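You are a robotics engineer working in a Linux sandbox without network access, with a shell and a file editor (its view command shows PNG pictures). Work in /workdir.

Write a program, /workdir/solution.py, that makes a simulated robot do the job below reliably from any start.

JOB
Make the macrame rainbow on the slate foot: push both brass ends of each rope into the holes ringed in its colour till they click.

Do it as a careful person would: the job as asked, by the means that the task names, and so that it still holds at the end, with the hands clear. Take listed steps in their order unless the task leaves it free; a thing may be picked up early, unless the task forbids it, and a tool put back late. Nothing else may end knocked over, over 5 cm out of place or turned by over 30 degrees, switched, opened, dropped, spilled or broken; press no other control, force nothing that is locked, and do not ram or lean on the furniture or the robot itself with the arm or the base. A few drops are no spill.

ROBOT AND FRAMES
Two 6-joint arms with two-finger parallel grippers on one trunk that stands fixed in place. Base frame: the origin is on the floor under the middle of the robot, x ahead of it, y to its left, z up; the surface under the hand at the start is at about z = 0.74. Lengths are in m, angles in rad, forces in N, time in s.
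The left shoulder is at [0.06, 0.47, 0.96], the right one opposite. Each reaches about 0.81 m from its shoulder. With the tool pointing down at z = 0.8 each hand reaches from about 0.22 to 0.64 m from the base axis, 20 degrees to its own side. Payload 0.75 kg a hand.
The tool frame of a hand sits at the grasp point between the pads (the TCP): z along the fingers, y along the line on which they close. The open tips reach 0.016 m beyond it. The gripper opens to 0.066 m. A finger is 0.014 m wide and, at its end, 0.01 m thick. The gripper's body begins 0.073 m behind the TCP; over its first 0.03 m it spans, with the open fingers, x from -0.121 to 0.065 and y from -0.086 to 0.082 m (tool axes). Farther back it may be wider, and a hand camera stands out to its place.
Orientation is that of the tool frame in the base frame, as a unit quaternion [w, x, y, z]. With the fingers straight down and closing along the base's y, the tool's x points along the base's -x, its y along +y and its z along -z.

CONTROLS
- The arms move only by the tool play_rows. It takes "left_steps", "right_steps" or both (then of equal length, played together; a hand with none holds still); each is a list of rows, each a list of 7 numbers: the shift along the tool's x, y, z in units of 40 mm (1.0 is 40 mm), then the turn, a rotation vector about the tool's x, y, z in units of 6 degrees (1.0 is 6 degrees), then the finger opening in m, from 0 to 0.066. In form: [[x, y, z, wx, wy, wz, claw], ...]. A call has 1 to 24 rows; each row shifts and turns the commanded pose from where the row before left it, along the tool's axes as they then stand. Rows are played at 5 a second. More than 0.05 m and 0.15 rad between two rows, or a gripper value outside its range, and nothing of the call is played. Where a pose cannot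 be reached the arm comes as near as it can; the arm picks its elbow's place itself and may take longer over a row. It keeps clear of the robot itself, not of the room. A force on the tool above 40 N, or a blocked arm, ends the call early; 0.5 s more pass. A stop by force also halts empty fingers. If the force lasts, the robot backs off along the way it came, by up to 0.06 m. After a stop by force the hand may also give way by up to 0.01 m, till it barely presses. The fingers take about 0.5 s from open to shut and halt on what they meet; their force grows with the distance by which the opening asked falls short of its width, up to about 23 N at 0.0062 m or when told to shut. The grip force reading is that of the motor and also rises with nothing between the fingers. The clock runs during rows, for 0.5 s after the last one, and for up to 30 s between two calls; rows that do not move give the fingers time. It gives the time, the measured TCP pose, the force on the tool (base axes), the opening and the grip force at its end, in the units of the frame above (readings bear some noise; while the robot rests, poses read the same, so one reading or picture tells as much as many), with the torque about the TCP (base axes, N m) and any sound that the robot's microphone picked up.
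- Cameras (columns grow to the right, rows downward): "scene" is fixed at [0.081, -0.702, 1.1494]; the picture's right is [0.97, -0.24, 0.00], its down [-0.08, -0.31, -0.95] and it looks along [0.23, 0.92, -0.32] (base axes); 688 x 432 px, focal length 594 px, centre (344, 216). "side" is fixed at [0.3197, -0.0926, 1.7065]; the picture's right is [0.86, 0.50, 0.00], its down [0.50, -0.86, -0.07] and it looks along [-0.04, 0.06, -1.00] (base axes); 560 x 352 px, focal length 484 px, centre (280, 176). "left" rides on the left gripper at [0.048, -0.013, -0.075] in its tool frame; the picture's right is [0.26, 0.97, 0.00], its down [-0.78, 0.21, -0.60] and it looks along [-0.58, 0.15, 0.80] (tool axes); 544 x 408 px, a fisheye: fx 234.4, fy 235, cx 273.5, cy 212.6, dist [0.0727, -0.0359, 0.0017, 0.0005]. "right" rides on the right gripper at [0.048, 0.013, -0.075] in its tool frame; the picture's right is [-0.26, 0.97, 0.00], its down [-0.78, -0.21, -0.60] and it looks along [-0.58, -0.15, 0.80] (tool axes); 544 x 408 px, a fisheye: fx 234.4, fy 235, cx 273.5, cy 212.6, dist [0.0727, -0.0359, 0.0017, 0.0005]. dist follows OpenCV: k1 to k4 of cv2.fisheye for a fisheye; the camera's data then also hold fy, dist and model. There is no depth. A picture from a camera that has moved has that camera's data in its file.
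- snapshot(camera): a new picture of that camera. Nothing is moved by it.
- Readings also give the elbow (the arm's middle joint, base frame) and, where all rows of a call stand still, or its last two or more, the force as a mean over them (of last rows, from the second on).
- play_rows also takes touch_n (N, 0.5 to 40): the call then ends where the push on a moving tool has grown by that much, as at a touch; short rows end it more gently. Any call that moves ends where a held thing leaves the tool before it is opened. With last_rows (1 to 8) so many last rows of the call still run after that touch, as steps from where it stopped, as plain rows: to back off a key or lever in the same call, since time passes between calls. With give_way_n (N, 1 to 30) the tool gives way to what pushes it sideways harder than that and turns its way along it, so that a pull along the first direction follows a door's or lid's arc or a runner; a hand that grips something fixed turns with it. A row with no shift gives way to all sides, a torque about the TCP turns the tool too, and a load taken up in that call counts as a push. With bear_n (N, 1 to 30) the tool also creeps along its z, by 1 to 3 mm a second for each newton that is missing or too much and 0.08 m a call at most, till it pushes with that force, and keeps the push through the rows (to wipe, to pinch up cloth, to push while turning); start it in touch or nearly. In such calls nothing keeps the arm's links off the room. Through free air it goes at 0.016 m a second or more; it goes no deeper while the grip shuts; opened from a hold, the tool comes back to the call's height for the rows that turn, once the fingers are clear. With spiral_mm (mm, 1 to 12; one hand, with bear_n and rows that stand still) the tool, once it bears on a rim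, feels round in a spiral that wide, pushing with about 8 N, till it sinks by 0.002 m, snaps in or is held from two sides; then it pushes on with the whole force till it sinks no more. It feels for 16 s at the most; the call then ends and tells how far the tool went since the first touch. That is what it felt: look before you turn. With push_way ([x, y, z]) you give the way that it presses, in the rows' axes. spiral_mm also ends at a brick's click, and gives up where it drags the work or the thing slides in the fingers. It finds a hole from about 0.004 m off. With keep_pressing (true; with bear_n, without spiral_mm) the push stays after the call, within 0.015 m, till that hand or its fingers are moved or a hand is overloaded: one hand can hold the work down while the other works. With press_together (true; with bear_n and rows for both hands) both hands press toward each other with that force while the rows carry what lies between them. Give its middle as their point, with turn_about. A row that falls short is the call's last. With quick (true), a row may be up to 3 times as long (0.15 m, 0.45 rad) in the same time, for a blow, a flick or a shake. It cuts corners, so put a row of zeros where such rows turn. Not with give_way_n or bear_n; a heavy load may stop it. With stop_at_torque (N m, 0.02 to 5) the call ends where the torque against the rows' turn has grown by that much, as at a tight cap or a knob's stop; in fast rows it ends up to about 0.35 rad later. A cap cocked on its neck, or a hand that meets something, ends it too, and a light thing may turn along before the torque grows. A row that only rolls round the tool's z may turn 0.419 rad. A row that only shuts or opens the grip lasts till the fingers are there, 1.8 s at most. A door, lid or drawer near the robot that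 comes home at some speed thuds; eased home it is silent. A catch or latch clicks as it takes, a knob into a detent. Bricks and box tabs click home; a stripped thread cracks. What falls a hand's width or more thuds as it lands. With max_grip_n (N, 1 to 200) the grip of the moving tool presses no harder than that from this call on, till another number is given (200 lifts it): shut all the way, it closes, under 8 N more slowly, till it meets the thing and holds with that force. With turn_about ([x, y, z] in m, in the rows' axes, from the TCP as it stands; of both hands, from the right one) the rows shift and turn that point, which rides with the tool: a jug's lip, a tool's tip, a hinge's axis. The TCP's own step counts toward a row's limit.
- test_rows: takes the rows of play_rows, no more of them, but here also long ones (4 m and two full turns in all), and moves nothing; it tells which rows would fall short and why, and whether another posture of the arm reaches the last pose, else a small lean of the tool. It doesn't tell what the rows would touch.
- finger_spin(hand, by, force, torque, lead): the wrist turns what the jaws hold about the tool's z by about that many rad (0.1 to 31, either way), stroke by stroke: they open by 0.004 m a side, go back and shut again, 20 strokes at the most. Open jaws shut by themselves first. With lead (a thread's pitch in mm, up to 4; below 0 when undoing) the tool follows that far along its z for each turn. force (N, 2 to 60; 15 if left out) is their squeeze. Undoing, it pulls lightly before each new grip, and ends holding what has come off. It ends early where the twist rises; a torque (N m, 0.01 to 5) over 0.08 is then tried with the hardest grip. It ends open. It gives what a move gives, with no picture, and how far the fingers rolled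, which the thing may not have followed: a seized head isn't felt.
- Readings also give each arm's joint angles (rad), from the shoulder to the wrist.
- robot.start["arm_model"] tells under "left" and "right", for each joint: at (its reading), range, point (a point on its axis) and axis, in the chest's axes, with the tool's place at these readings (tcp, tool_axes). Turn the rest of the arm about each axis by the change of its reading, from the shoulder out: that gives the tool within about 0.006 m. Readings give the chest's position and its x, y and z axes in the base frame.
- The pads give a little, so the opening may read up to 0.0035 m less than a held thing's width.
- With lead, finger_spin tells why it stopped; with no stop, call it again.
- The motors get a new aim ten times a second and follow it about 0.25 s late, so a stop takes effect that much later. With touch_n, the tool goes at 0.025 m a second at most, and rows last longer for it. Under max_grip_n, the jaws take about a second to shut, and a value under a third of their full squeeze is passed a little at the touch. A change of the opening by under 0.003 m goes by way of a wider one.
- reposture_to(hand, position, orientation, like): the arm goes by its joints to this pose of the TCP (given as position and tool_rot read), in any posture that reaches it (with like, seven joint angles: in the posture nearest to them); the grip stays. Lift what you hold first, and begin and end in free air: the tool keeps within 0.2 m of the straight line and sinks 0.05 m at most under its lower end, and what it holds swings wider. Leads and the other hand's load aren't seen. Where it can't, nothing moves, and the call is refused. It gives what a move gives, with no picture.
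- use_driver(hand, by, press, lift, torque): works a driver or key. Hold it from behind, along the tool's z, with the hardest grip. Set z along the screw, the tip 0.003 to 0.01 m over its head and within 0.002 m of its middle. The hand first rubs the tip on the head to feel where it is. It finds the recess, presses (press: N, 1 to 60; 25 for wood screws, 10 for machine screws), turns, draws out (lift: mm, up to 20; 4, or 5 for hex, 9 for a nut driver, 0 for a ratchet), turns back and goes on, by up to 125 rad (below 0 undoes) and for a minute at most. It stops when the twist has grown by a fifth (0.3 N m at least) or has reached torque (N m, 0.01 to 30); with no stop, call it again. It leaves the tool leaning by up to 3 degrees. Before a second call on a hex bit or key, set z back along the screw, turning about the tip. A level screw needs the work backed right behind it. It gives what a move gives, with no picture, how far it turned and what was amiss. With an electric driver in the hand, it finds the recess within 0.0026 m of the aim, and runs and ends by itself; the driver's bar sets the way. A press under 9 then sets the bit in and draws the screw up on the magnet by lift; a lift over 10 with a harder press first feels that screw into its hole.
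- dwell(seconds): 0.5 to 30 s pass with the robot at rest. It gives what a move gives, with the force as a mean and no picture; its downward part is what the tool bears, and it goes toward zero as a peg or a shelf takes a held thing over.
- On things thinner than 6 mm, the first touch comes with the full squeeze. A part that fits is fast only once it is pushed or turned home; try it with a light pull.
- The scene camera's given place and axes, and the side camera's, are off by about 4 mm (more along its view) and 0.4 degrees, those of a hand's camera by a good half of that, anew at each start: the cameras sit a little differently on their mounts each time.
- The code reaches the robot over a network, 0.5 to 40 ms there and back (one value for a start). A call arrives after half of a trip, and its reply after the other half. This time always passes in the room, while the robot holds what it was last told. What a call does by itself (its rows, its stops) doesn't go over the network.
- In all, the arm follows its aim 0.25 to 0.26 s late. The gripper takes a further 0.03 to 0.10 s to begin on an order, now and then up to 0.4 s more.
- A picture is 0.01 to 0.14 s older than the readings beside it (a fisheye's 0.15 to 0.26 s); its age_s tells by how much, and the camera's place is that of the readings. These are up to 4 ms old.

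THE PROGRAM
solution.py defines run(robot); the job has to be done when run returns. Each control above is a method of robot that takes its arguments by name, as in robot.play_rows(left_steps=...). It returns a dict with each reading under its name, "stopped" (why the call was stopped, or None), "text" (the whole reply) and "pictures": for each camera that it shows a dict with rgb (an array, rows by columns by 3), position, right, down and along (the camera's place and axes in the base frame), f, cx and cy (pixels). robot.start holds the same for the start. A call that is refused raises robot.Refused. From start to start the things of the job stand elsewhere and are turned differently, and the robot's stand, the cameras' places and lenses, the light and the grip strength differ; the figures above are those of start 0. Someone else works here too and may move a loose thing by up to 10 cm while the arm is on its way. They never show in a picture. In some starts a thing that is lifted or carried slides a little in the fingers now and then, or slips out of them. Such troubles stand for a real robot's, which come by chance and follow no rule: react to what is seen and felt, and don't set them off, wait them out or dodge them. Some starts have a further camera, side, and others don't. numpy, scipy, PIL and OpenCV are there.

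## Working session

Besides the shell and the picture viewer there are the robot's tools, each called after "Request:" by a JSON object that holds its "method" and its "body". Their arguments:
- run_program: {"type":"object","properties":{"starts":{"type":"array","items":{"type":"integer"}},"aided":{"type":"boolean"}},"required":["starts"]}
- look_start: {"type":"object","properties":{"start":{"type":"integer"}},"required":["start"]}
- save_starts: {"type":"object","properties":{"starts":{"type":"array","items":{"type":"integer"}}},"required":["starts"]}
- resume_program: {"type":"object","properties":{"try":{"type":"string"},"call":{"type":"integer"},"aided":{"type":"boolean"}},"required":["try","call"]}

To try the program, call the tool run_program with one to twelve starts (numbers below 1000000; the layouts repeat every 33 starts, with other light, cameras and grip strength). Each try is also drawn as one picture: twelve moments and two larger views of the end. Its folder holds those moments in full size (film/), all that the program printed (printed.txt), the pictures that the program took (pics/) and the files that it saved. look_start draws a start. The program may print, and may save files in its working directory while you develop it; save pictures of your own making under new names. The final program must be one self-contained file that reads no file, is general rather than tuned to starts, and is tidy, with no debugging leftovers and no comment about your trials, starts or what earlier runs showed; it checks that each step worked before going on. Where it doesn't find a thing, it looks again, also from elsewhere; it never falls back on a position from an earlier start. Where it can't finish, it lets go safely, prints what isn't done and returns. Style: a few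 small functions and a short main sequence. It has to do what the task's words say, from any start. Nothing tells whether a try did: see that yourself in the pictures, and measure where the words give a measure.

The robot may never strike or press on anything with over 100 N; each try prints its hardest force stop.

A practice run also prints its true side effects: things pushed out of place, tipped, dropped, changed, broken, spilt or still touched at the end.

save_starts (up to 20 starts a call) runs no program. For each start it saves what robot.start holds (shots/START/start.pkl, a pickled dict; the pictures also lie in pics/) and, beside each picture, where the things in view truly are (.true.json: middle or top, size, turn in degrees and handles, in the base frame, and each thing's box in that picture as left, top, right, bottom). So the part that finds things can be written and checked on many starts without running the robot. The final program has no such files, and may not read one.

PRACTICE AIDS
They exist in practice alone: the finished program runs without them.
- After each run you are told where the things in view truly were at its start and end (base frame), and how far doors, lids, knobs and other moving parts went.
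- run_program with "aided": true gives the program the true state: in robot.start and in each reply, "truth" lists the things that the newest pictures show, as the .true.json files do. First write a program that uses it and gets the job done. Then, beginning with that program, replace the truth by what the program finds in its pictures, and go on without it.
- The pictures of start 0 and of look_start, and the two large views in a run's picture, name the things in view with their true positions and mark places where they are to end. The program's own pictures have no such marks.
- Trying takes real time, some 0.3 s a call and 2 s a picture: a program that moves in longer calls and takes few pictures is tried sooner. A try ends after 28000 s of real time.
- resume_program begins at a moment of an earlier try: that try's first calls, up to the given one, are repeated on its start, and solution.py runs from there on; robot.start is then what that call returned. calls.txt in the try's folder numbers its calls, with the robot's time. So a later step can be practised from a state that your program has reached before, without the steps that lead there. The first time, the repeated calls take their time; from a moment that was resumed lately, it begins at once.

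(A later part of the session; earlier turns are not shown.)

View /workdir/view/a.png

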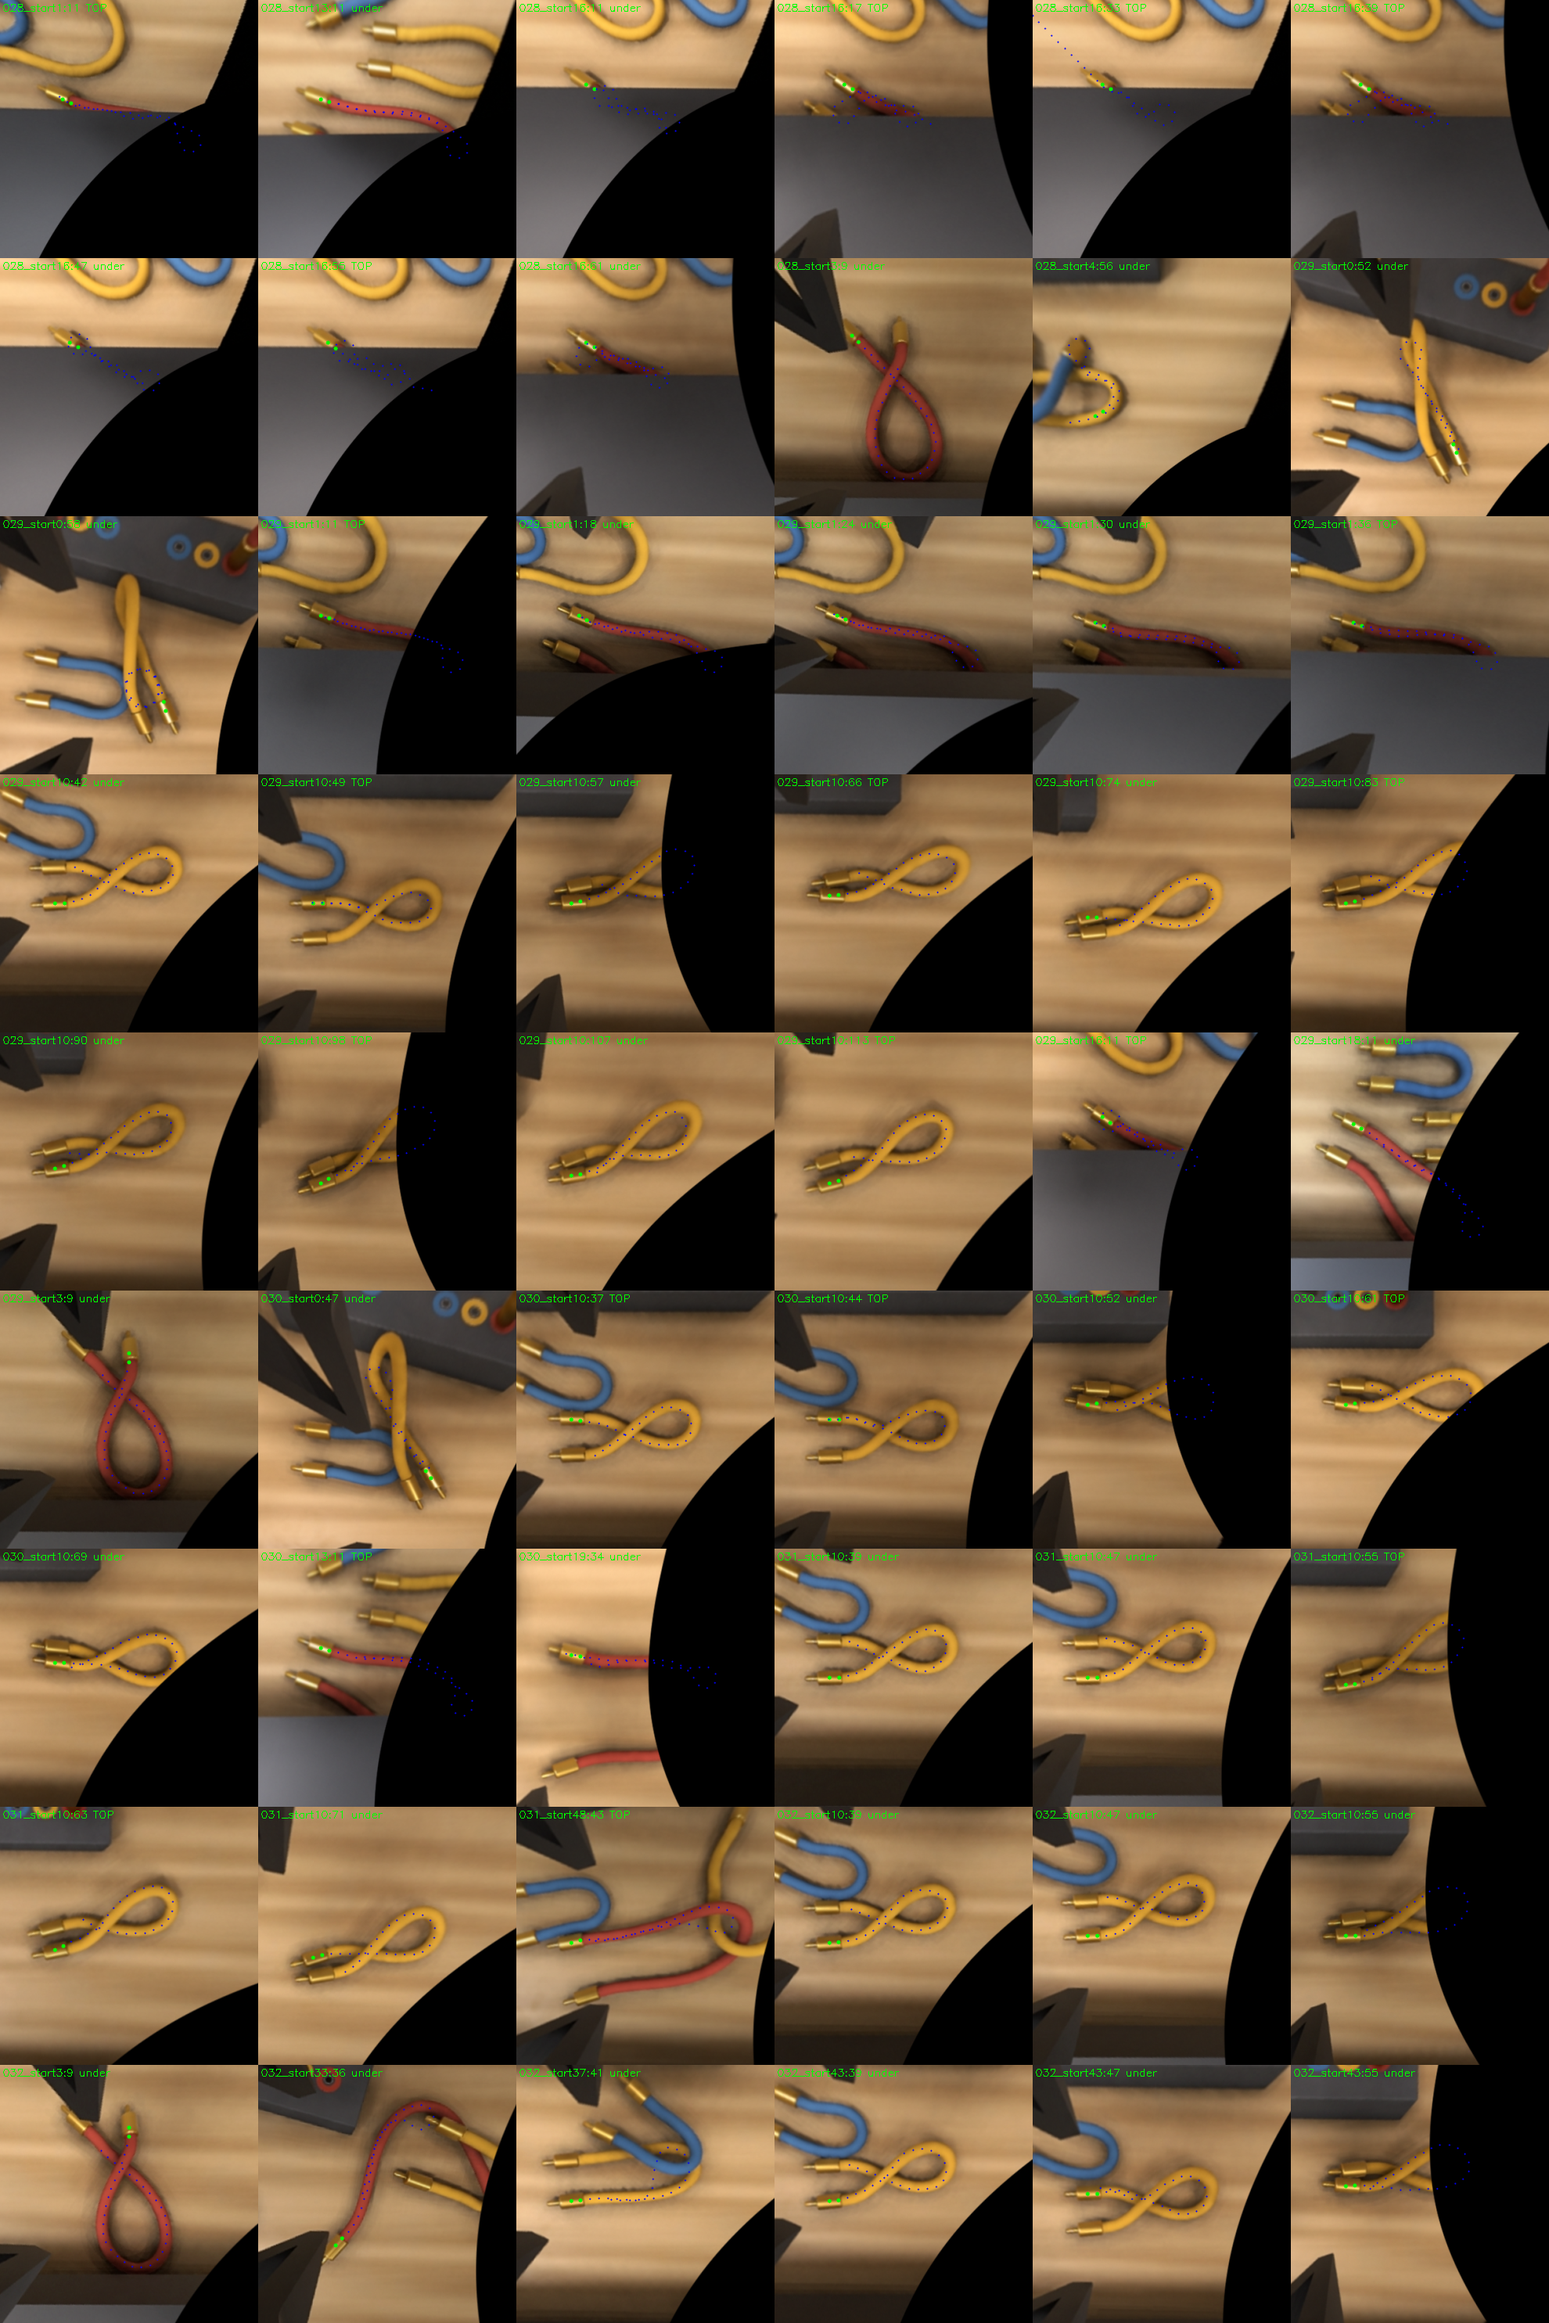

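```bash
cd /workdir; ls; wc -l src/*.py; cp -r src src_bak_032; cat src/p1.py
```

```text
__pycache__
dev
mk.sh
pics
rs.sh
runs
shots
solution.py
src
src_bak_024
src_bak_028
src_bak_029
src_bak_030
src_bak_031
start0
tools
view
  386 src/p1.py
  177 src/p2.py
  383 src/p3.py
  545 src/p4.py
 1491 total
"""Plug the three ropes of a macrame rainbow into its slate foot, outermost first.

The right hand does the work, guided by its own camera. Every sight of the foot also
calibrates the arm, whose readings alone are too coarse for a 6 mm pin.
"""
import collections
import contextlib
import copy
import functools

import cv2
import numpy as np
from scipy.sparse.csgraph import connected_components
from scipy.spatial import cKDTree
from scipy.spatial.transform import Rotation

# The work. The foot's frame lies in the middle of its top, with y along the row of holes.
TABLE, FOOT_TOP = 0.74, 0.772
FOOT_HALF = np.array([0.0375, 0.13, 0.016])
HOLE_OFFSET = {"red": 0.092, "yellow": 0.064, "blue": 0.036}
ROPE_LENGTH = {"red": 0.37, "yellow": 0.3, "blue": 0.19}
RING_RADIUS = 0.012
# A plug is placed by the middle of its ferrule and the direction of its pin.
FERRULE_RADIUS, FERRULE_HALF, PIN_RADIUS, PIN_TIP = 0.0075, 0.013, 0.003, 0.027

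# The right arm.
SHOULDER = np.array([0.06, -0.47, 0.96])
UPPER_ARM, FOREARM, HAND, ELBOW_BEND = 0.30594, 0.3, 0.1997, 0.1974
JOINT_LOW = np.array([-3.054, -1.815, 0.035, -3.054, -1.833, -3.054])
JOINT_HIGH = np.array([3.054, 1.222, 3.107, 3.054, 2.199, 3.054])
FINGER_TIP, WIDE_OPEN = 0.0165, 0.066
FINGER_COLOUR = np.array([47.3, 42.6, 38.8])
PLATFORM, PLATFORM_HALF = np.array([-0.1, 0, 0.807]), np.array([0.275, 0.8, 0.043])  # the arms stand on it
X, Y, Z = np.eye(3)


# ---------------------------------------------------------------- geometry

def unit(v):
    return v / (np.linalg.norm(v, axis=-1, keepdims=True) + 1e-12)


def pose(position=(0, 0, 0), axes=np.eye(3)):
    result = np.eye(4)
    result[:3, :3], result[:3, 3] = axes, position
    return result


def turn(vector):
    return cv2.Rodrigues(np.asarray(vector, float))[0]


def twist(six):
    return pose(six[:3], turn(six[3:]))


def twist_between(first, second):
    step = np.linalg.solve(first, second)
    return np.r_[step[:3, 3], Rotation.from_matrix(step[:3, :3]).as_rotvec()]


def to_world(frame, points):
    return points @ frame[:3, :3].T + frame[:3, 3]


def to_local(frame, points):
    return (points - frame[:3, 3]) @ frame[:3, :3]


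def leaning(heading, tilt):
    """Tool axes with the fingers tilted from straight down towards a heading, camera below."""
    return turn(Z * heading) @ turn(Y * (np.pi - tilt))


def grid(*ticks):
    return np.stack(np.meshgrid(*ticks, indexing="ij"), -1).reshape(-1, len(ticks))


def in_parts(function, rows, size):
    """Apply a function to so many rows at a time, which bounds the memory it needs."""
    return np.concatenate([function(part) for part in np.array_split(rows, len(rows) // size + 1)])


def slopes(function, at, step=1e-5):
    """The derivative of a function, with one last axis for its arguments."""
    base = function(at)
    return np.stack([(function(at + step * d) - base) / step for d in np.eye(len(at))], -1)


def forward(q):
    plane = turn(Z * q[0])
    forearm = plane @ turn(Y * (q[1] + q[2]))
    tool = forearm @ turn(Z * q[3]) @ turn(Y * q[4]) @ turn(Z * q[5])
    upper = plane @ turn(Y * (q[1] + ELBOW_BEND))
    return pose(SHOULDER + upper[:, 2] * UPPER_ARM + forearm[:, 2] * FOREARM + tool[:, 2] * HAND, tool)


def within_limits(q, margin=0.08):
    return np.all((q > JOINT_LOW + margin) & (q < JOINT_HIGH - margin))


def inverse(tool, wrist=1):
    """Joint angles for a tool pose with the wrist bent one way (1) or the other (-1), or None."""
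    reach = tool[:3, 3] - tool[:3, 2] * HAND - SHOULDER
    length = np.linalg.norm(reach)
    if not 0.15 < length < UPPER_ARM + FOREARM - 0.002:
        return None
    azimuth, pitch = np.arctan2(reach[1], reach[0]), np.arccos(reach[2] / length)
    upper = pitch - np.arccos((UPPER_ARM ** 2 + length ** 2 - FOREARM ** 2) / (2 * UPPER_ARM * length))
    fore = pitch + np.arccos((FOREARM ** 2 + length ** 2 - UPPER_ARM ** 2) / (2 * FOREARM * length))
    m = (turn(Z * azimuth) @ turn(Y * fore)).T @ tool[:3, :3]
    q = np.array([azimuth, upper - ELBOW_BEND, fore - upper + ELBOW_BEND,
                  np.arctan2(wrist * m[1, 2], wrist * m[0, 2]), wrist * np.arccos(np.clip(m[2, 2], -1, 1)),
                  np.arctan2(wrist * m[2, 1], -wrist * m[2, 0])])
    return q if within_limits(q, 0) else None


def finger_points(opening, side):
    """Points on one wedge-shaped finger, in the tool frame."""
    back, across, out = grid(np.r_[0:0.03:0.005, 0.03:0.091:0.012], [0, 0.5, 1], [0, 1]).T
    top = np.interp(back, [0, 0.055, 0.066], [0.008, 0.018, 0.029])
    bottom = np.interp(back, [0, 0.07], [-0.002, -0.029])
    thickness = np.where(out, np.interp(back, [0, 0.017, 0.06], [0.002, 0.01, 0.028]), 0.1 * back)
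    return np.c_[bottom + across * (top - bottom), side * (opening / 2 + thickness), FINGER_TIP - back]


# ---------------------------------------------------------------- pictures

def above(values, level, softness):
    return 0.5 + 0.5 * np.tanh((values - level) / (2 * softness))


def sample(image, pixels):
    """An image's values at pixel positions of any shape; zero outside."""
    flat = np.nan_to_num(pixels.reshape(-1, 2)).astype(np.float32)
    rows = np.resize(flat, (len(flat) // 1000 + 1, 1000, 2))
    return cv2.remap(image, rows, None, cv2.INTER_LINEAR).ravel()[:len(flat)].reshape(pixels.shape[:-1])


def channels(picture):
    return cv2.split(cv2.GaussianBlur(picture["rgb"].astype(np.float32), (0, 0), 0.6))


class View:
    """A picture of the hand camera, with its pose and how much each pixel looks like each material."""

    def __init__(self, picture, tool, seat, opening):
        self.picture, self.pose = picture, tool @ seat
        r, g, b = channels(picture)
        clear = cv2.circle(np.zeros_like(r), (round(picture["cx"]), round(picture["cy"])), 258, 1, -1)
        for side in (-1, 1):
            finger = self.project(to_local(seat, finger_points(opening, side)))
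            cv2.fillConvexPoly(clear, cv2.convexHull(finger.round().astype(np.int32)), 0)
        corners = PLATFORM + PLATFORM_HALF * ((1, 1, 1), (1, -1, 1), (-1, -1, 1), (-1, 1, 1))
        rim = np.vstack(np.linspace(corners, np.roll(corners, -1, 0), 60, axis=1))
        if self.pose[2, 3] > corners[0, 2] + 0.02:
            cv2.fillPoly(clear, [self.pixels(rim).round().astype(np.int32)], 0)
        warm, golden = np.log((r + 6) / (g + 6)), np.log((g + 6) / (b + 6))
        red = above(warm - np.maximum(golden - 0.3, 0), 0.45, 0.06)
        self.wood_level = float(np.median(np.r_[golden[(clear > 0) & (golden > 0.18) & (golden < 0.5)], 0.35]))
        self.goldness = cv2.morphologyEx(np.clip(golden, self.wood_level, 0.9) * (1 - red) + self.wood_level * red,
                                         cv2.MORPH_CLOSE, np.ones((3, 3)))
        self.grey = above(-golden, -0.2, 0.05) * above(-abs(warm), -0.25, 0.04)
        looks = {"red": red, "yellow": above(self.goldness, self.wood_level + 0.2, 0.04),
                 "blue": above(-warm, 0.2, 0.05), "slate": above(-golden, -0.12, 0.05) * above(-g, -135, 10),
                 "white": self.grey * above(g, 135, 10), "wood": above(golden, 0.2, 0.04) * above(g, 55, 8)}
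        self.like = {"anything": clear, **{material: clear * look for material, look in looks.items()}}

    def project(self, points):
        """Pixels of points given in the camera's frame."""
        lens, off_axis = self.picture, np.hypot(points[..., 0], points[..., 1]) + 1e-9
        angle = np.minimum(np.arctan2(off_axis, points[..., 2]), 1.5)
        scale = angle * np.polyval([*lens["dist"][::-1], 1], angle * angle) / off_axis
        return points[..., :2] * scale[..., None] * (lens["f"], lens["fy"]) + (lens["cx"] + 0.4, lens["cy"] + 0.4)

    def pixels(self, points):
        return self.project(to_local(self.pose, points))

    def shows(self, material, points):
        return sample(self.like[material], self.pixels(points))


def colour_gains(picture, seat):
    """Factors for red, green and blue that give the open fingers, and so all things, their usual colour."""
    fingers = picture["rgb"][View(picture, np.eye(4), seat, WIDE_OPEN).like["anything"] == 0]
    return FINGER_COLOUR / fingers[(fingers[:, 1] > 15) & (fingers[:, 1] < 90)].mean(0)


@functools.lru_cache(maxsize=1)
def edge_images(view):
    """For each kind of edge: what lies inside, what lies outside, and what drops across it."""
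    r, g, b = channels(view.picture)
    like, gold, dark = view.like, above(view.goldness, view.wood_level + 0.2, 0.04), above(-r, -95, 10)
    return {"red": (like["red"], view.grey, r - g), "blue": (like["blue"], view.grey, b - r),
            "yellow": (like["yellow"], view.grey, (r + g) / 2 - b), "slate": (like["slate"], like["wood"], -r),
            "brass": (gold, 1 - gold, -b), "finger": (dark, 1 - dark, -r)}


def find_edges(view, pixels, normals, materials, width):
    """How far out along each normal the edge of its material lies, and whether there is one."""
    steps = np.arange(-width - 2, width + 2.1, 0.5)
    lines = pixels[:, None] + normals[:, None] * steps[:, None]
    offsets, found = np.zeros(len(pixels)), np.zeros(len(pixels), bool)
    for material in set(materials):
        mine = materials == material
        inside, outside, level = (sample(image, lines[mine]) for image in edge_images(view)[material])
        agrees = inside[:, :-8] * outside[:, 8:]
        drop = np.maximum(level[:, 3:-5] - level[:, 5:-3], 0)
        best = (agrees * drop * np.exp(-0.5 * (steps[4:-4] / width) ** 2))[:, 1:-1].argmax(1) + 1
        row = np.arange(len(best))
        before, peak, after = drop[row, best - 1], drop[row, best], drop[row, best + 1]
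        between = np.clip(0.5 * (before - after) / np.minimum(before - 2 * peak + after, -1e-3), -1, 1)
        offsets[mine] = steps[4:-4][best] + 0.5 * between
        found[mine] = (agrees[row, best] > 0.35) & (peak > 4)
    return offsets, found


def fit_outline(view, outline, materials, prior, widest):
    """Fit a model to the picture's edges, searching ever more narrowly.

    outline(x) gives three rows of points in the camera's frame: on the model's outline, a
    little along it, and a little inside it. Returns x, its covariance and which points fit.
    """
    x, information = np.zeros(len(prior)), np.linalg.inv(prior)
    for width in [w for w in (30, 20, 12, 8, 5) if w <= widest] + [3, 2]:
        pixels, along, inside = view.project(outline(x))
        normals = unit((along - pixels)[:, ::-1] * (1, -1))
        normals *= np.sign(((pixels - inside) * normals).sum(1))[:, None]
        offsets, found = find_edges(view, pixels, normals, materials, width)
        jacobian = slopes(lambda at: (view.project(outline(at)[0]) * normals).sum(1), x)
        start, spread = x, max(0.5, width / 4)
        for _ in range(5):
            miss = jacobian @ (x - start) - offsets
            weights = found / (spread ** 2 + miss ** 2) / 4
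            covariance = np.linalg.inv(jacobian.T @ (jacobian * weights[:, None]) + information)
            x = x - covariance @ (jacobian.T @ (weights * miss) + information @ x)
    return x, covariance, found & (abs(miss) < 1)


# ---------------------------------------------------------------- the foot

def foot_outline(eye):
    """The rings and the foot's silhouette as seen from a place, both in the foot's frame."""
    rows, materials = [], []
    for colour, offset in HOLE_OFFSET.items():
        for side, angle in grid([-1, 1], np.arange(20) * np.pi / 10):
            out = np.array([np.cos(angle), np.sin(angle), 0])
            rows.append([side * offset * Y + RING_RADIUS * out + 0.0004 * Z, np.cross(out, Z), -out])
            materials.append(colour)
    eye, bevelled = eye + FOOT_HALF[2] * Z, FOOT_HALF - (0.0002, 0, 0.001)
    for axis in range(3):
        for signs in grid([-1, 1], [-1, 1]):
            corner = np.insert(signs, axis, 0)
            if np.sum(eye * corner > FOOT_HALF) == 1:
                for t in np.arange(0.006 - FOOT_HALF[axis], FOOT_HALF[axis] - 0.004, 0.008):
                    direction = np.eye(3)[axis]
                    rows.append([corner * bevelled + t * direction - FOOT_HALF[2] * Z, direction, -corner])
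                    materials.append("slate")
    points, along, inward = np.swapaxes(rows, 0, 1)
    return np.array([points, points + 1e-4 * along, points + 1e-3 * inward]), np.array(materials)


def fingertip_outline():
    """The outline of the wide-open fingertips as the hand camera sees it, in the tool frame."""
    corners = np.array([(11, 9.9, 0.2), (8.2, 0.4, 17), (-1.9, 0.2, 16.2), (-8.4, 2, -0.9)]) / 1000 + Y * WIDE_OPEN / 2
    rows = []
    for path in (corners, corners * (1, -1, 1)):
        for start, end in zip(path, path[1:]):
            for t in np.linspace(0.2, 0.8, 7):
                point = start + t * (end - start)
                rows.append([point, point + 0.01 * (end - start), point + 0.05 * (path.mean(0) - point)])
    return np.swapaxes(rows, 0, 1)


def search_foot(view):
    """Where the row of rings best matches the picture: (x, y, yaw) and the match, 0 to 1."""
    xs, ys = np.arange(0.25, 0.72, 0.003), np.arange(-0.5, 0.3, 0.003)
    plane = grid(xs, ys, [FOOT_TOP]).reshape(len(xs), len(ys), 3)
    seen = {m: cv2.blur(view.shows(m, plane), (5, 5)) for m in (*HOLE_OFFSET, "slate")}
    marks = [(c, 0, s * d) for c, d in HOLE_OFFSET.items() for s in (-1, 1)]
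    marks += [("slate", x, y) for x, y in grid([-0.025, 0.025], [-0.1, 0, 0.1])] + [("slate", 0, 0)]
    best = (None, 0)
    for yaw in np.radians(np.arange(-90, 90, 3)):
        rings, slate = 0, 0
        for material, x, y in marks:
            shift = (turn(Z * yaw) @ (x, y, 0))[:2] / 0.003
            moved = np.roll(seen[material], -shift.round().astype(int), (0, 1))
            rings, slate = (rings, slate + moved / 7) if material == "slate" else (rings + moved / 6, slate)
        match = rings * slate
        i, j = np.unravel_index(match.argmax(), match.shape)
        if match[i, j] > best[1]:
            best = (np.array([xs[i], ys[j], yaw]), match[i, j])
    return best


class Calibration:
    """A Kalman filter over the joint offsets, the camera's seat, the hand's passing error and the foot."""
    JOINTS, SEAT, PASSING, FOOT = slice(0, 6), slice(6, 12), slice(12, 18), slice(18, 21)
    PASSING_SPREAD = np.repeat([0.0012, 0.006], 3)

    def __init__(self, mount):
        self.mount, self.x, self.q = mount, np.zeros(21), np.zeros(6)
        self.cov = np.diag(np.r_[[0.03] * 6, [0.0023] * 3, [0.003] * 3, self.PASSING_SPREAD, [1] * 3] ** 2)

    def hand(self, q, x=None):
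        x = self.x if x is None else x
        return forward(q + x[self.JOINTS]) @ twist(x[self.PASSING])

    def seat(self, x=None):
        return self.mount @ twist((self.x if x is None else x)[self.SEAT])

    def foot(self, x=None):
        place = (self.x if x is None else x)[self.FOOT]
        return pose((*place[:2], FOOT_TOP), turn(Z * place[2]))

    def joints_for(self, tool, wrist):
        q = inverse(tool @ np.linalg.inv(twist(self.x[self.PASSING])), wrist)
        return None if q is None else q - self.x[self.JOINTS]

    def bring(self, q, point, place):
        """These joints with shoulder and elbow moved so that a point of the hand comes to a place, or None."""
        def miss(at):
            return to_world(self.hand(at), point) - place

        for _ in range(5):
            q = q - np.r_[np.linalg.solve(slopes(miss, q)[:, :3], miss(q)), 0, 0, 0]
        return q if np.linalg.norm(miss(q)) < 0.002 and within_limits(q) and q[2] > ELBOW_BEND + 0.2 else None

    def seat_known(self):
        return np.trace(self.cov[6:9, 6:9]) < 0.0012 ** 2

    def foot_known(self):
        return self.cov[18, 18] < 0.5

    def moved_to(self, q):
        """The passing error is forgotten as the arm moves."""
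        keep = np.ones(21)
        keep[self.PASSING] = np.exp(-0.05 - np.linalg.norm(q - self.q))
        self.x, self.cov, self.q = self.x * keep, self.cov * np.outer(keep, keep), q
        self.cov[self.PASSING, self.PASSING] += np.diag((1 - keep[self.PASSING] ** 2) * self.PASSING_SPREAD ** 2)

    def doubt_foot(self, distance):
        self.cov[self.FOOT, self.FOOT] += np.diag(np.array([distance, distance, 6 * distance]) ** 2)

    def place_foot(self, place):
        self.x[self.FOOT] = place
        self.cov[self.FOOT, :] = self.cov[:, self.FOOT] = 0
        self.doubt_foot(0.03)

    def learn(self, view, camera, points, materials, slack):
        """Update from the outline of a thing, camera(x) being the camera's pose in that thing's frame."""
        expected = camera(self.x)
        jacobian = slopes(lambda x: twist_between(expected, camera(x)), self.x)
        prior = jacobian @ self.cov @ jacobian.T
        widest = 8 + 300 * np.sqrt(np.trace(prior[:3, :3])) / np.linalg.norm(expected[:3, 3])
        shift, posterior, fits = fit_outline(
            view, lambda x: to_local(expected @ twist(x), points), materials, prior, widest)
        if fits.sum() >= 25 and np.sum(fits & (materials != "slate")) >= 10:
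            gain = self.cov @ jacobian.T @ np.linalg.inv(prior)
            for _ in range(2):
                self.x = self.x + gain @ twist_between(camera(self.x), expected @ twist(shift))
            self.cov = self.cov - (1 - slack) * gain @ (prior - posterior) @ gain.T
        view.pose = self.hand(self.q) @ self.seat()
        return fits

    def sight_fingers(self, view):
        points = fingertip_outline()
        self.learn(view, self.seat, points, np.full(points.shape[1], "finger"), 0.02)

    def sight_foot(self, view):
        """Returns how many of the 120 points on the six rings fit the picture."""
        def camera(x):
            return np.linalg.solve(self.foot(x), self.hand(self.q, x) @ self.seat(x))

        return self.learn(view, camera, *foot_outline(camera(self.x)[:3, 3]), 0)[:120].sum()

    def track_foot(self, view):
        """Sight the foot, and search the whole picture for it if few of its rings are where they were."""
        fitting = self.sight_foot(view) if self.foot_known() else 0
        place, match = search_foot(view) if fitting < 45 else (None, 0)
        if match > 0.15:
            afresh = copy.deepcopy(self)
            afresh.place_foot(place)
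            if afresh.sight_foot(view) > max(fitting + 20, 45):
                self.x, self.cov = afresh.x, afresh.cov
        view.pose = self.hand(self.q) @ self.seat()
```

```bash
cd /workdir; cat src/p2.py
```

```text
# ---------------------------------------------------------------- the plugs

class Plug:
    def __init__(self, centre, axis, colour=None, score=0):
        self.centre, self.axis, self.colour, self.score = centre, unit(axis), colour, score

    def seen_from(self, frame):
        return Plug(to_local(frame, self.centre), self.axis @ frame[:3, :3], self.colour, self.score)

    def tip(self):
        return self.centre + PIN_TIP * self.axis

    def frame(self, sideways):
        x = unit(np.cross(sideways, self.axis))
        return pose(self.centre, np.column_stack([x, np.cross(self.axis, x), self.axis]))

    def distance(self, points, behind=FERRULE_HALF):
        """How far points lie from the plug's centre line."""
        along = np.clip((points - self.centre) @ self.axis, -behind, PIN_TIP)
        return np.linalg.norm(points - self.centre - along[:, None] * self.axis, axis=1)


# Test points on a plug's silhouette, in mm: place along the axis, place sideways, bulge of an end
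# face seen obliquely, and the outward normal (along, sideways). Ferrule, shoulders, pin, tip.
SILHOUETTE = np.array([(t, s * 7.5, 0, 0, s) for t in (-10, 0, 10) for s in (-1, 1)]
                      + [(13, s * 5.8, 4.8, 1, 0) for s in (-1, 1)]
                      + [(23, s * 3, 0, 0, s) for s in (-1, 1)] + [(24, 0, 0, 1, 0)])


def match_plugs(view, colour, centres, axes, margin):
    """For guessed plugs: how well they fit, with a rope of this colour behind, and how much this view counts."""
    ray = unit(centres - view.pose[:3, 3])
    cosine = np.sum(axes * ray, 1)[:, None]
    sine, along = np.sqrt(1 - cosine ** 2), unit(axes - cosine * ray)
    origin = view.pixels(centres)
    steps = np.stack([view.pixels(centres + 0.01 * way) - view.pixels(centres - 0.01 * way)
                      for way in (along, np.cross(ray, along))], 1) / 20

    def at(image, t, w):
        return sample(image, origin[:, None] + np.stack(np.broadcast_arrays(t, w), -1) @ steps)

    t, w, bulge, normal_t, normal_w = SILHOUETTE.T
    t = t * sine + bulge * abs(cosine) + 3 * (w == 0)
    inner, outer = (at(view.goldness, t + m * normal_t, w + m * normal_w) for m in (-margin - 0.5, margin))
    edges = np.clip((inner - outer) / (0.5 * (inner - view.wood_level) + 0.1), 0.03, 1)
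    pin = np.prod(edges[:, 8:], 1) ** (1 / 3)
    body = at(view.like["yellow"], np.array([-9, -9, 0, 0, 9, 9]) * sine, np.tile([-4, 4], 3)).mean(1)
    fit = np.sqrt(pin * body) * (0.5 * edges[:, :6].mean(1) + 0.25 * edges[:, 6:8].mean(1) + 0.25 * pin)
    behind = -13 * sine - 7.5 * abs(cosine) - np.array([1, 1, 4, 4]) - margin
    rope = at(view.like[colour], behind, np.tile([-2.5, 2.5], 2)).mean(1)
    nearness = 0.2 / np.linalg.norm(centres - view.pose[:3, 3], axis=1)
    return fit, rope, (nearness * sine[:, 0] * at(view.like["anything"], t, w).mean(1) ** 2) ** 2


def score_plugs(views, colour, centres, axes, margin):
    """The views' joint vote on guessed plugs, with a slight preference for those that lie on the table."""
    fits, ropes, counts = np.swapaxes([match_plugs(view, colour, centres, axes, margin) for view in views], 0, 1)
    fit, rope = (np.sum(values * counts, 0) / (counts.sum(0) + 0.1) for values in (fits, ropes))
    lowest = centres[:, 2] - np.maximum(FERRULE_RADIUS * np.hypot(*axes.T[:2]) + FERRULE_HALF * abs(axes[:, 2]),
                                        -PIN_TIP * axes[:, 2])
    lying = np.exp(-((lowest - TABLE) / 0.003) ** 2 - (axes[:, 2] / 0.1) ** 2)
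    return (fit * np.minimum(0.5 + 0.5 * rope, 2 * rope) * (1 + 0.06 * lying)
            - 30 * np.maximum(TABLE - 0.001 - lowest, 0))


def score_plug(views, plug):
    return score_plugs(views, plug.colour, plug.centre[None], plug.axis[None], 1.5)[0]


def refine_plug(views, plug, spread=0.003):
    """Improve a guess by drawing ever tighter clouds of guesses round the best ones."""
    random = np.random.default_rng(0)
    cloud = np.r_[plug.centre, plug.axis] + random.normal(size=(400, 6)) * np.repeat([spread, 0.15], 3)
    for margin in (2.5, 2.5, 2, 2, 1.5, 1.5, 1.5, 1.5):
        cloud[:, 3:] = unit(cloud[:, 3:])
        best = cloud[np.argsort(-score_plugs(views, plug.colour, cloud[:, :3], cloud[:, 3:], margin))[:40]]
        cloud = random.multivariate_normal(best.mean(0), 1.5 * np.cov(best.T), 400)
    plug = Plug(best[:, :3].mean(0), best[:, 3:].mean(0), plug.colour)
    plug.score = score_plug(views, plug)
    return plug


def sidestep(view, plug, sideways):
    """How far to one side of its expected place a close view shows a plug."""
    steps = grid(np.linspace(-0.004, 0.004, 17), np.linspace(-0.003, 0.003, 7))
    centres = plug.centre + steps @ [sideways, plug.axis]
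    scores = score_plugs([view], plug.colour, centres, np.tile(plug.axis, (len(steps), 1)), 1)
    return sideways * steps[scores > scores.max() - 0.06, 0].mean() * (scores.max() > 0.45)


def golden_places(views):
    """The places over the table that most views show as brass or yellow rope."""
    blurred = [cv2.blur(view.like["yellow"], (5, 5)) for view in views]

    def golden_ones(cells):
        golden = seen = 0
        for view, image in zip(views, blurred):
            pixels = view.pixels(cells)
            golden, seen = golden + sample(image, pixels), seen + sample(view.like["anything"], pixels)
        return cells[(golden > 1.2) & (golden > 0.55 * seen)]

    heights = TABLE + np.arange(0.0075, 0.13, 0.006)
    return in_parts(golden_ones, grid(np.arange(0.12, 0.68, 0.004), np.arange(-0.55, 0.25, 0.004), heights), 30000)


def guess_plugs(views, colour):
    """Many rough guesses: golden places with a short golden stub on one side and the rope on the other."""
    number = np.arange(200)
    rise, angle = (number + 0.5) / 140 - 1, number * np.pi * (3 - np.sqrt(5))
    ways = np.c_[np.sqrt(1 - rise ** 2) * np.cos(angle), np.sqrt(1 - rise ** 2) * np.sin(angle), rise]

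    def hints(cells):
        hint = np.zeros((len(cells), len(ways)), np.float32)
        for view in views:
            body, pin, beyond = (view.shows("yellow", cells[:, None] + t * ways) for t in (-0.006, 0.019, 0.034))
            hint += body * pin * (1 - beyond) * view.shows(colour, cells[:, None] - 0.022 * ways)
        return hint

    places = golden_places(views)
    place, way = np.divmod(np.argsort(-in_parts(hints, places, 150), axis=None)[:30000], len(ways))
    return places[place], ways[way]


def find_plugs(views, colour, least=0.5):
    """The plugs of one rope whose bare pins these views show, the surest first."""
    centres, axes = guess_plugs(views, colour)
    scores = score_plugs(views, colour, centres, axes, 3)
    plugs = []
    while len(scores) and scores.max() > 0.6 * least and len(plugs) < 12:
        best = scores.argmax()
        plugs.append(refine_plug(views, Plug(centres[best], axes[best], colour)))
        scores[(np.linalg.norm(centres - centres[best], axis=1) < 0.014) & (axes @ axes[best] > 0.5)] = 0
    found = []
    for plug in sorted(plugs, key=lambda p: -p.score):
        if plug.score > least and all(np.linalg.norm(plug.centre - p.centre) > 0.014 for p in found):
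            found.append(plug)
    return found


def plug_outline(plug):
    """The outline of a plug given in the camera's frame, seen from about its side."""
    side = unit(np.cross(plug.axis, plug.centre))
    near = np.cross(plug.axis, side)
    rows = []
    # Rims: place along the axis, radius, the end they face, and the angles at which they show.
    for t, radius, end, angles in ((PIN_TIP, 0.0018, 1, (-40, -15, 15, 40)),
                                   (FERRULE_HALF, 0.0068, 1, (-66, -56, -46, -38, 38, 46, 56, 66)),
                                   (-FERRULE_HALF, 0.0068, -1, (-75, -66, 66, 75))):
        middle = plug.centre + t * plug.axis
        bulge = end * np.sign(plug.axis @ middle) * near
        rows += [[middle + radius * (np.cos(a) * bulge + np.sin(a) * side), np.cos(a) * side - np.sin(a) * bulge,
                  -end * plug.axis] for a in np.radians(angles)]
    for radius, span in ((FERRULE_RADIUS, (-0.0115, 0.0115, 20)), (PIN_RADIUS, (0.016, 0.024, 5))):
        rows += [[plug.centre + t * plug.axis + s * radius * side, plug.axis, -s * side]
                 for t, s in grid(np.linspace(*span), [-1, 1])]
    points, along, inward = np.swapaxes(rows, 0, 1)
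    return np.array([points, points + 1e-4 * along, points + 1e-3 * inward])


def measure_held(view, seat, guess, slides=(0, -0.004, 0.004)):
    """The plug between the fingers, in the tool frame; its score is the share of its outline that fits."""
    def moved(x):
        return Plug(guess.centre * (1, 0, 1) + x[:3], turn((x[3], x[4], 0)) @ (guess.axis * (1, 0, 1)), guess.colour)

    materials = np.full(plug_outline(guess).shape[1], "brass")
    prior = np.diag(np.array([0.002, 0.0005, 0.002, 0.03, 0.12]) ** 2)
    options = []
    for slide, pitch in grid(slides, [0, -0.14, 0.14]):
        start = np.r_[slide * guess.axis, 0, pitch]
        x, _, fits = fit_outline(view, lambda x: plug_outline(moved(start + x).seen_from(seat)), materials, prior, 8)
        options.append((fits.mean(), start + x))
    best = max(share for share, _ in options)
    plug = moved(np.median([x for share, x in options if share > best - 0.03], 0))
    plug.score = best
    return plug
```

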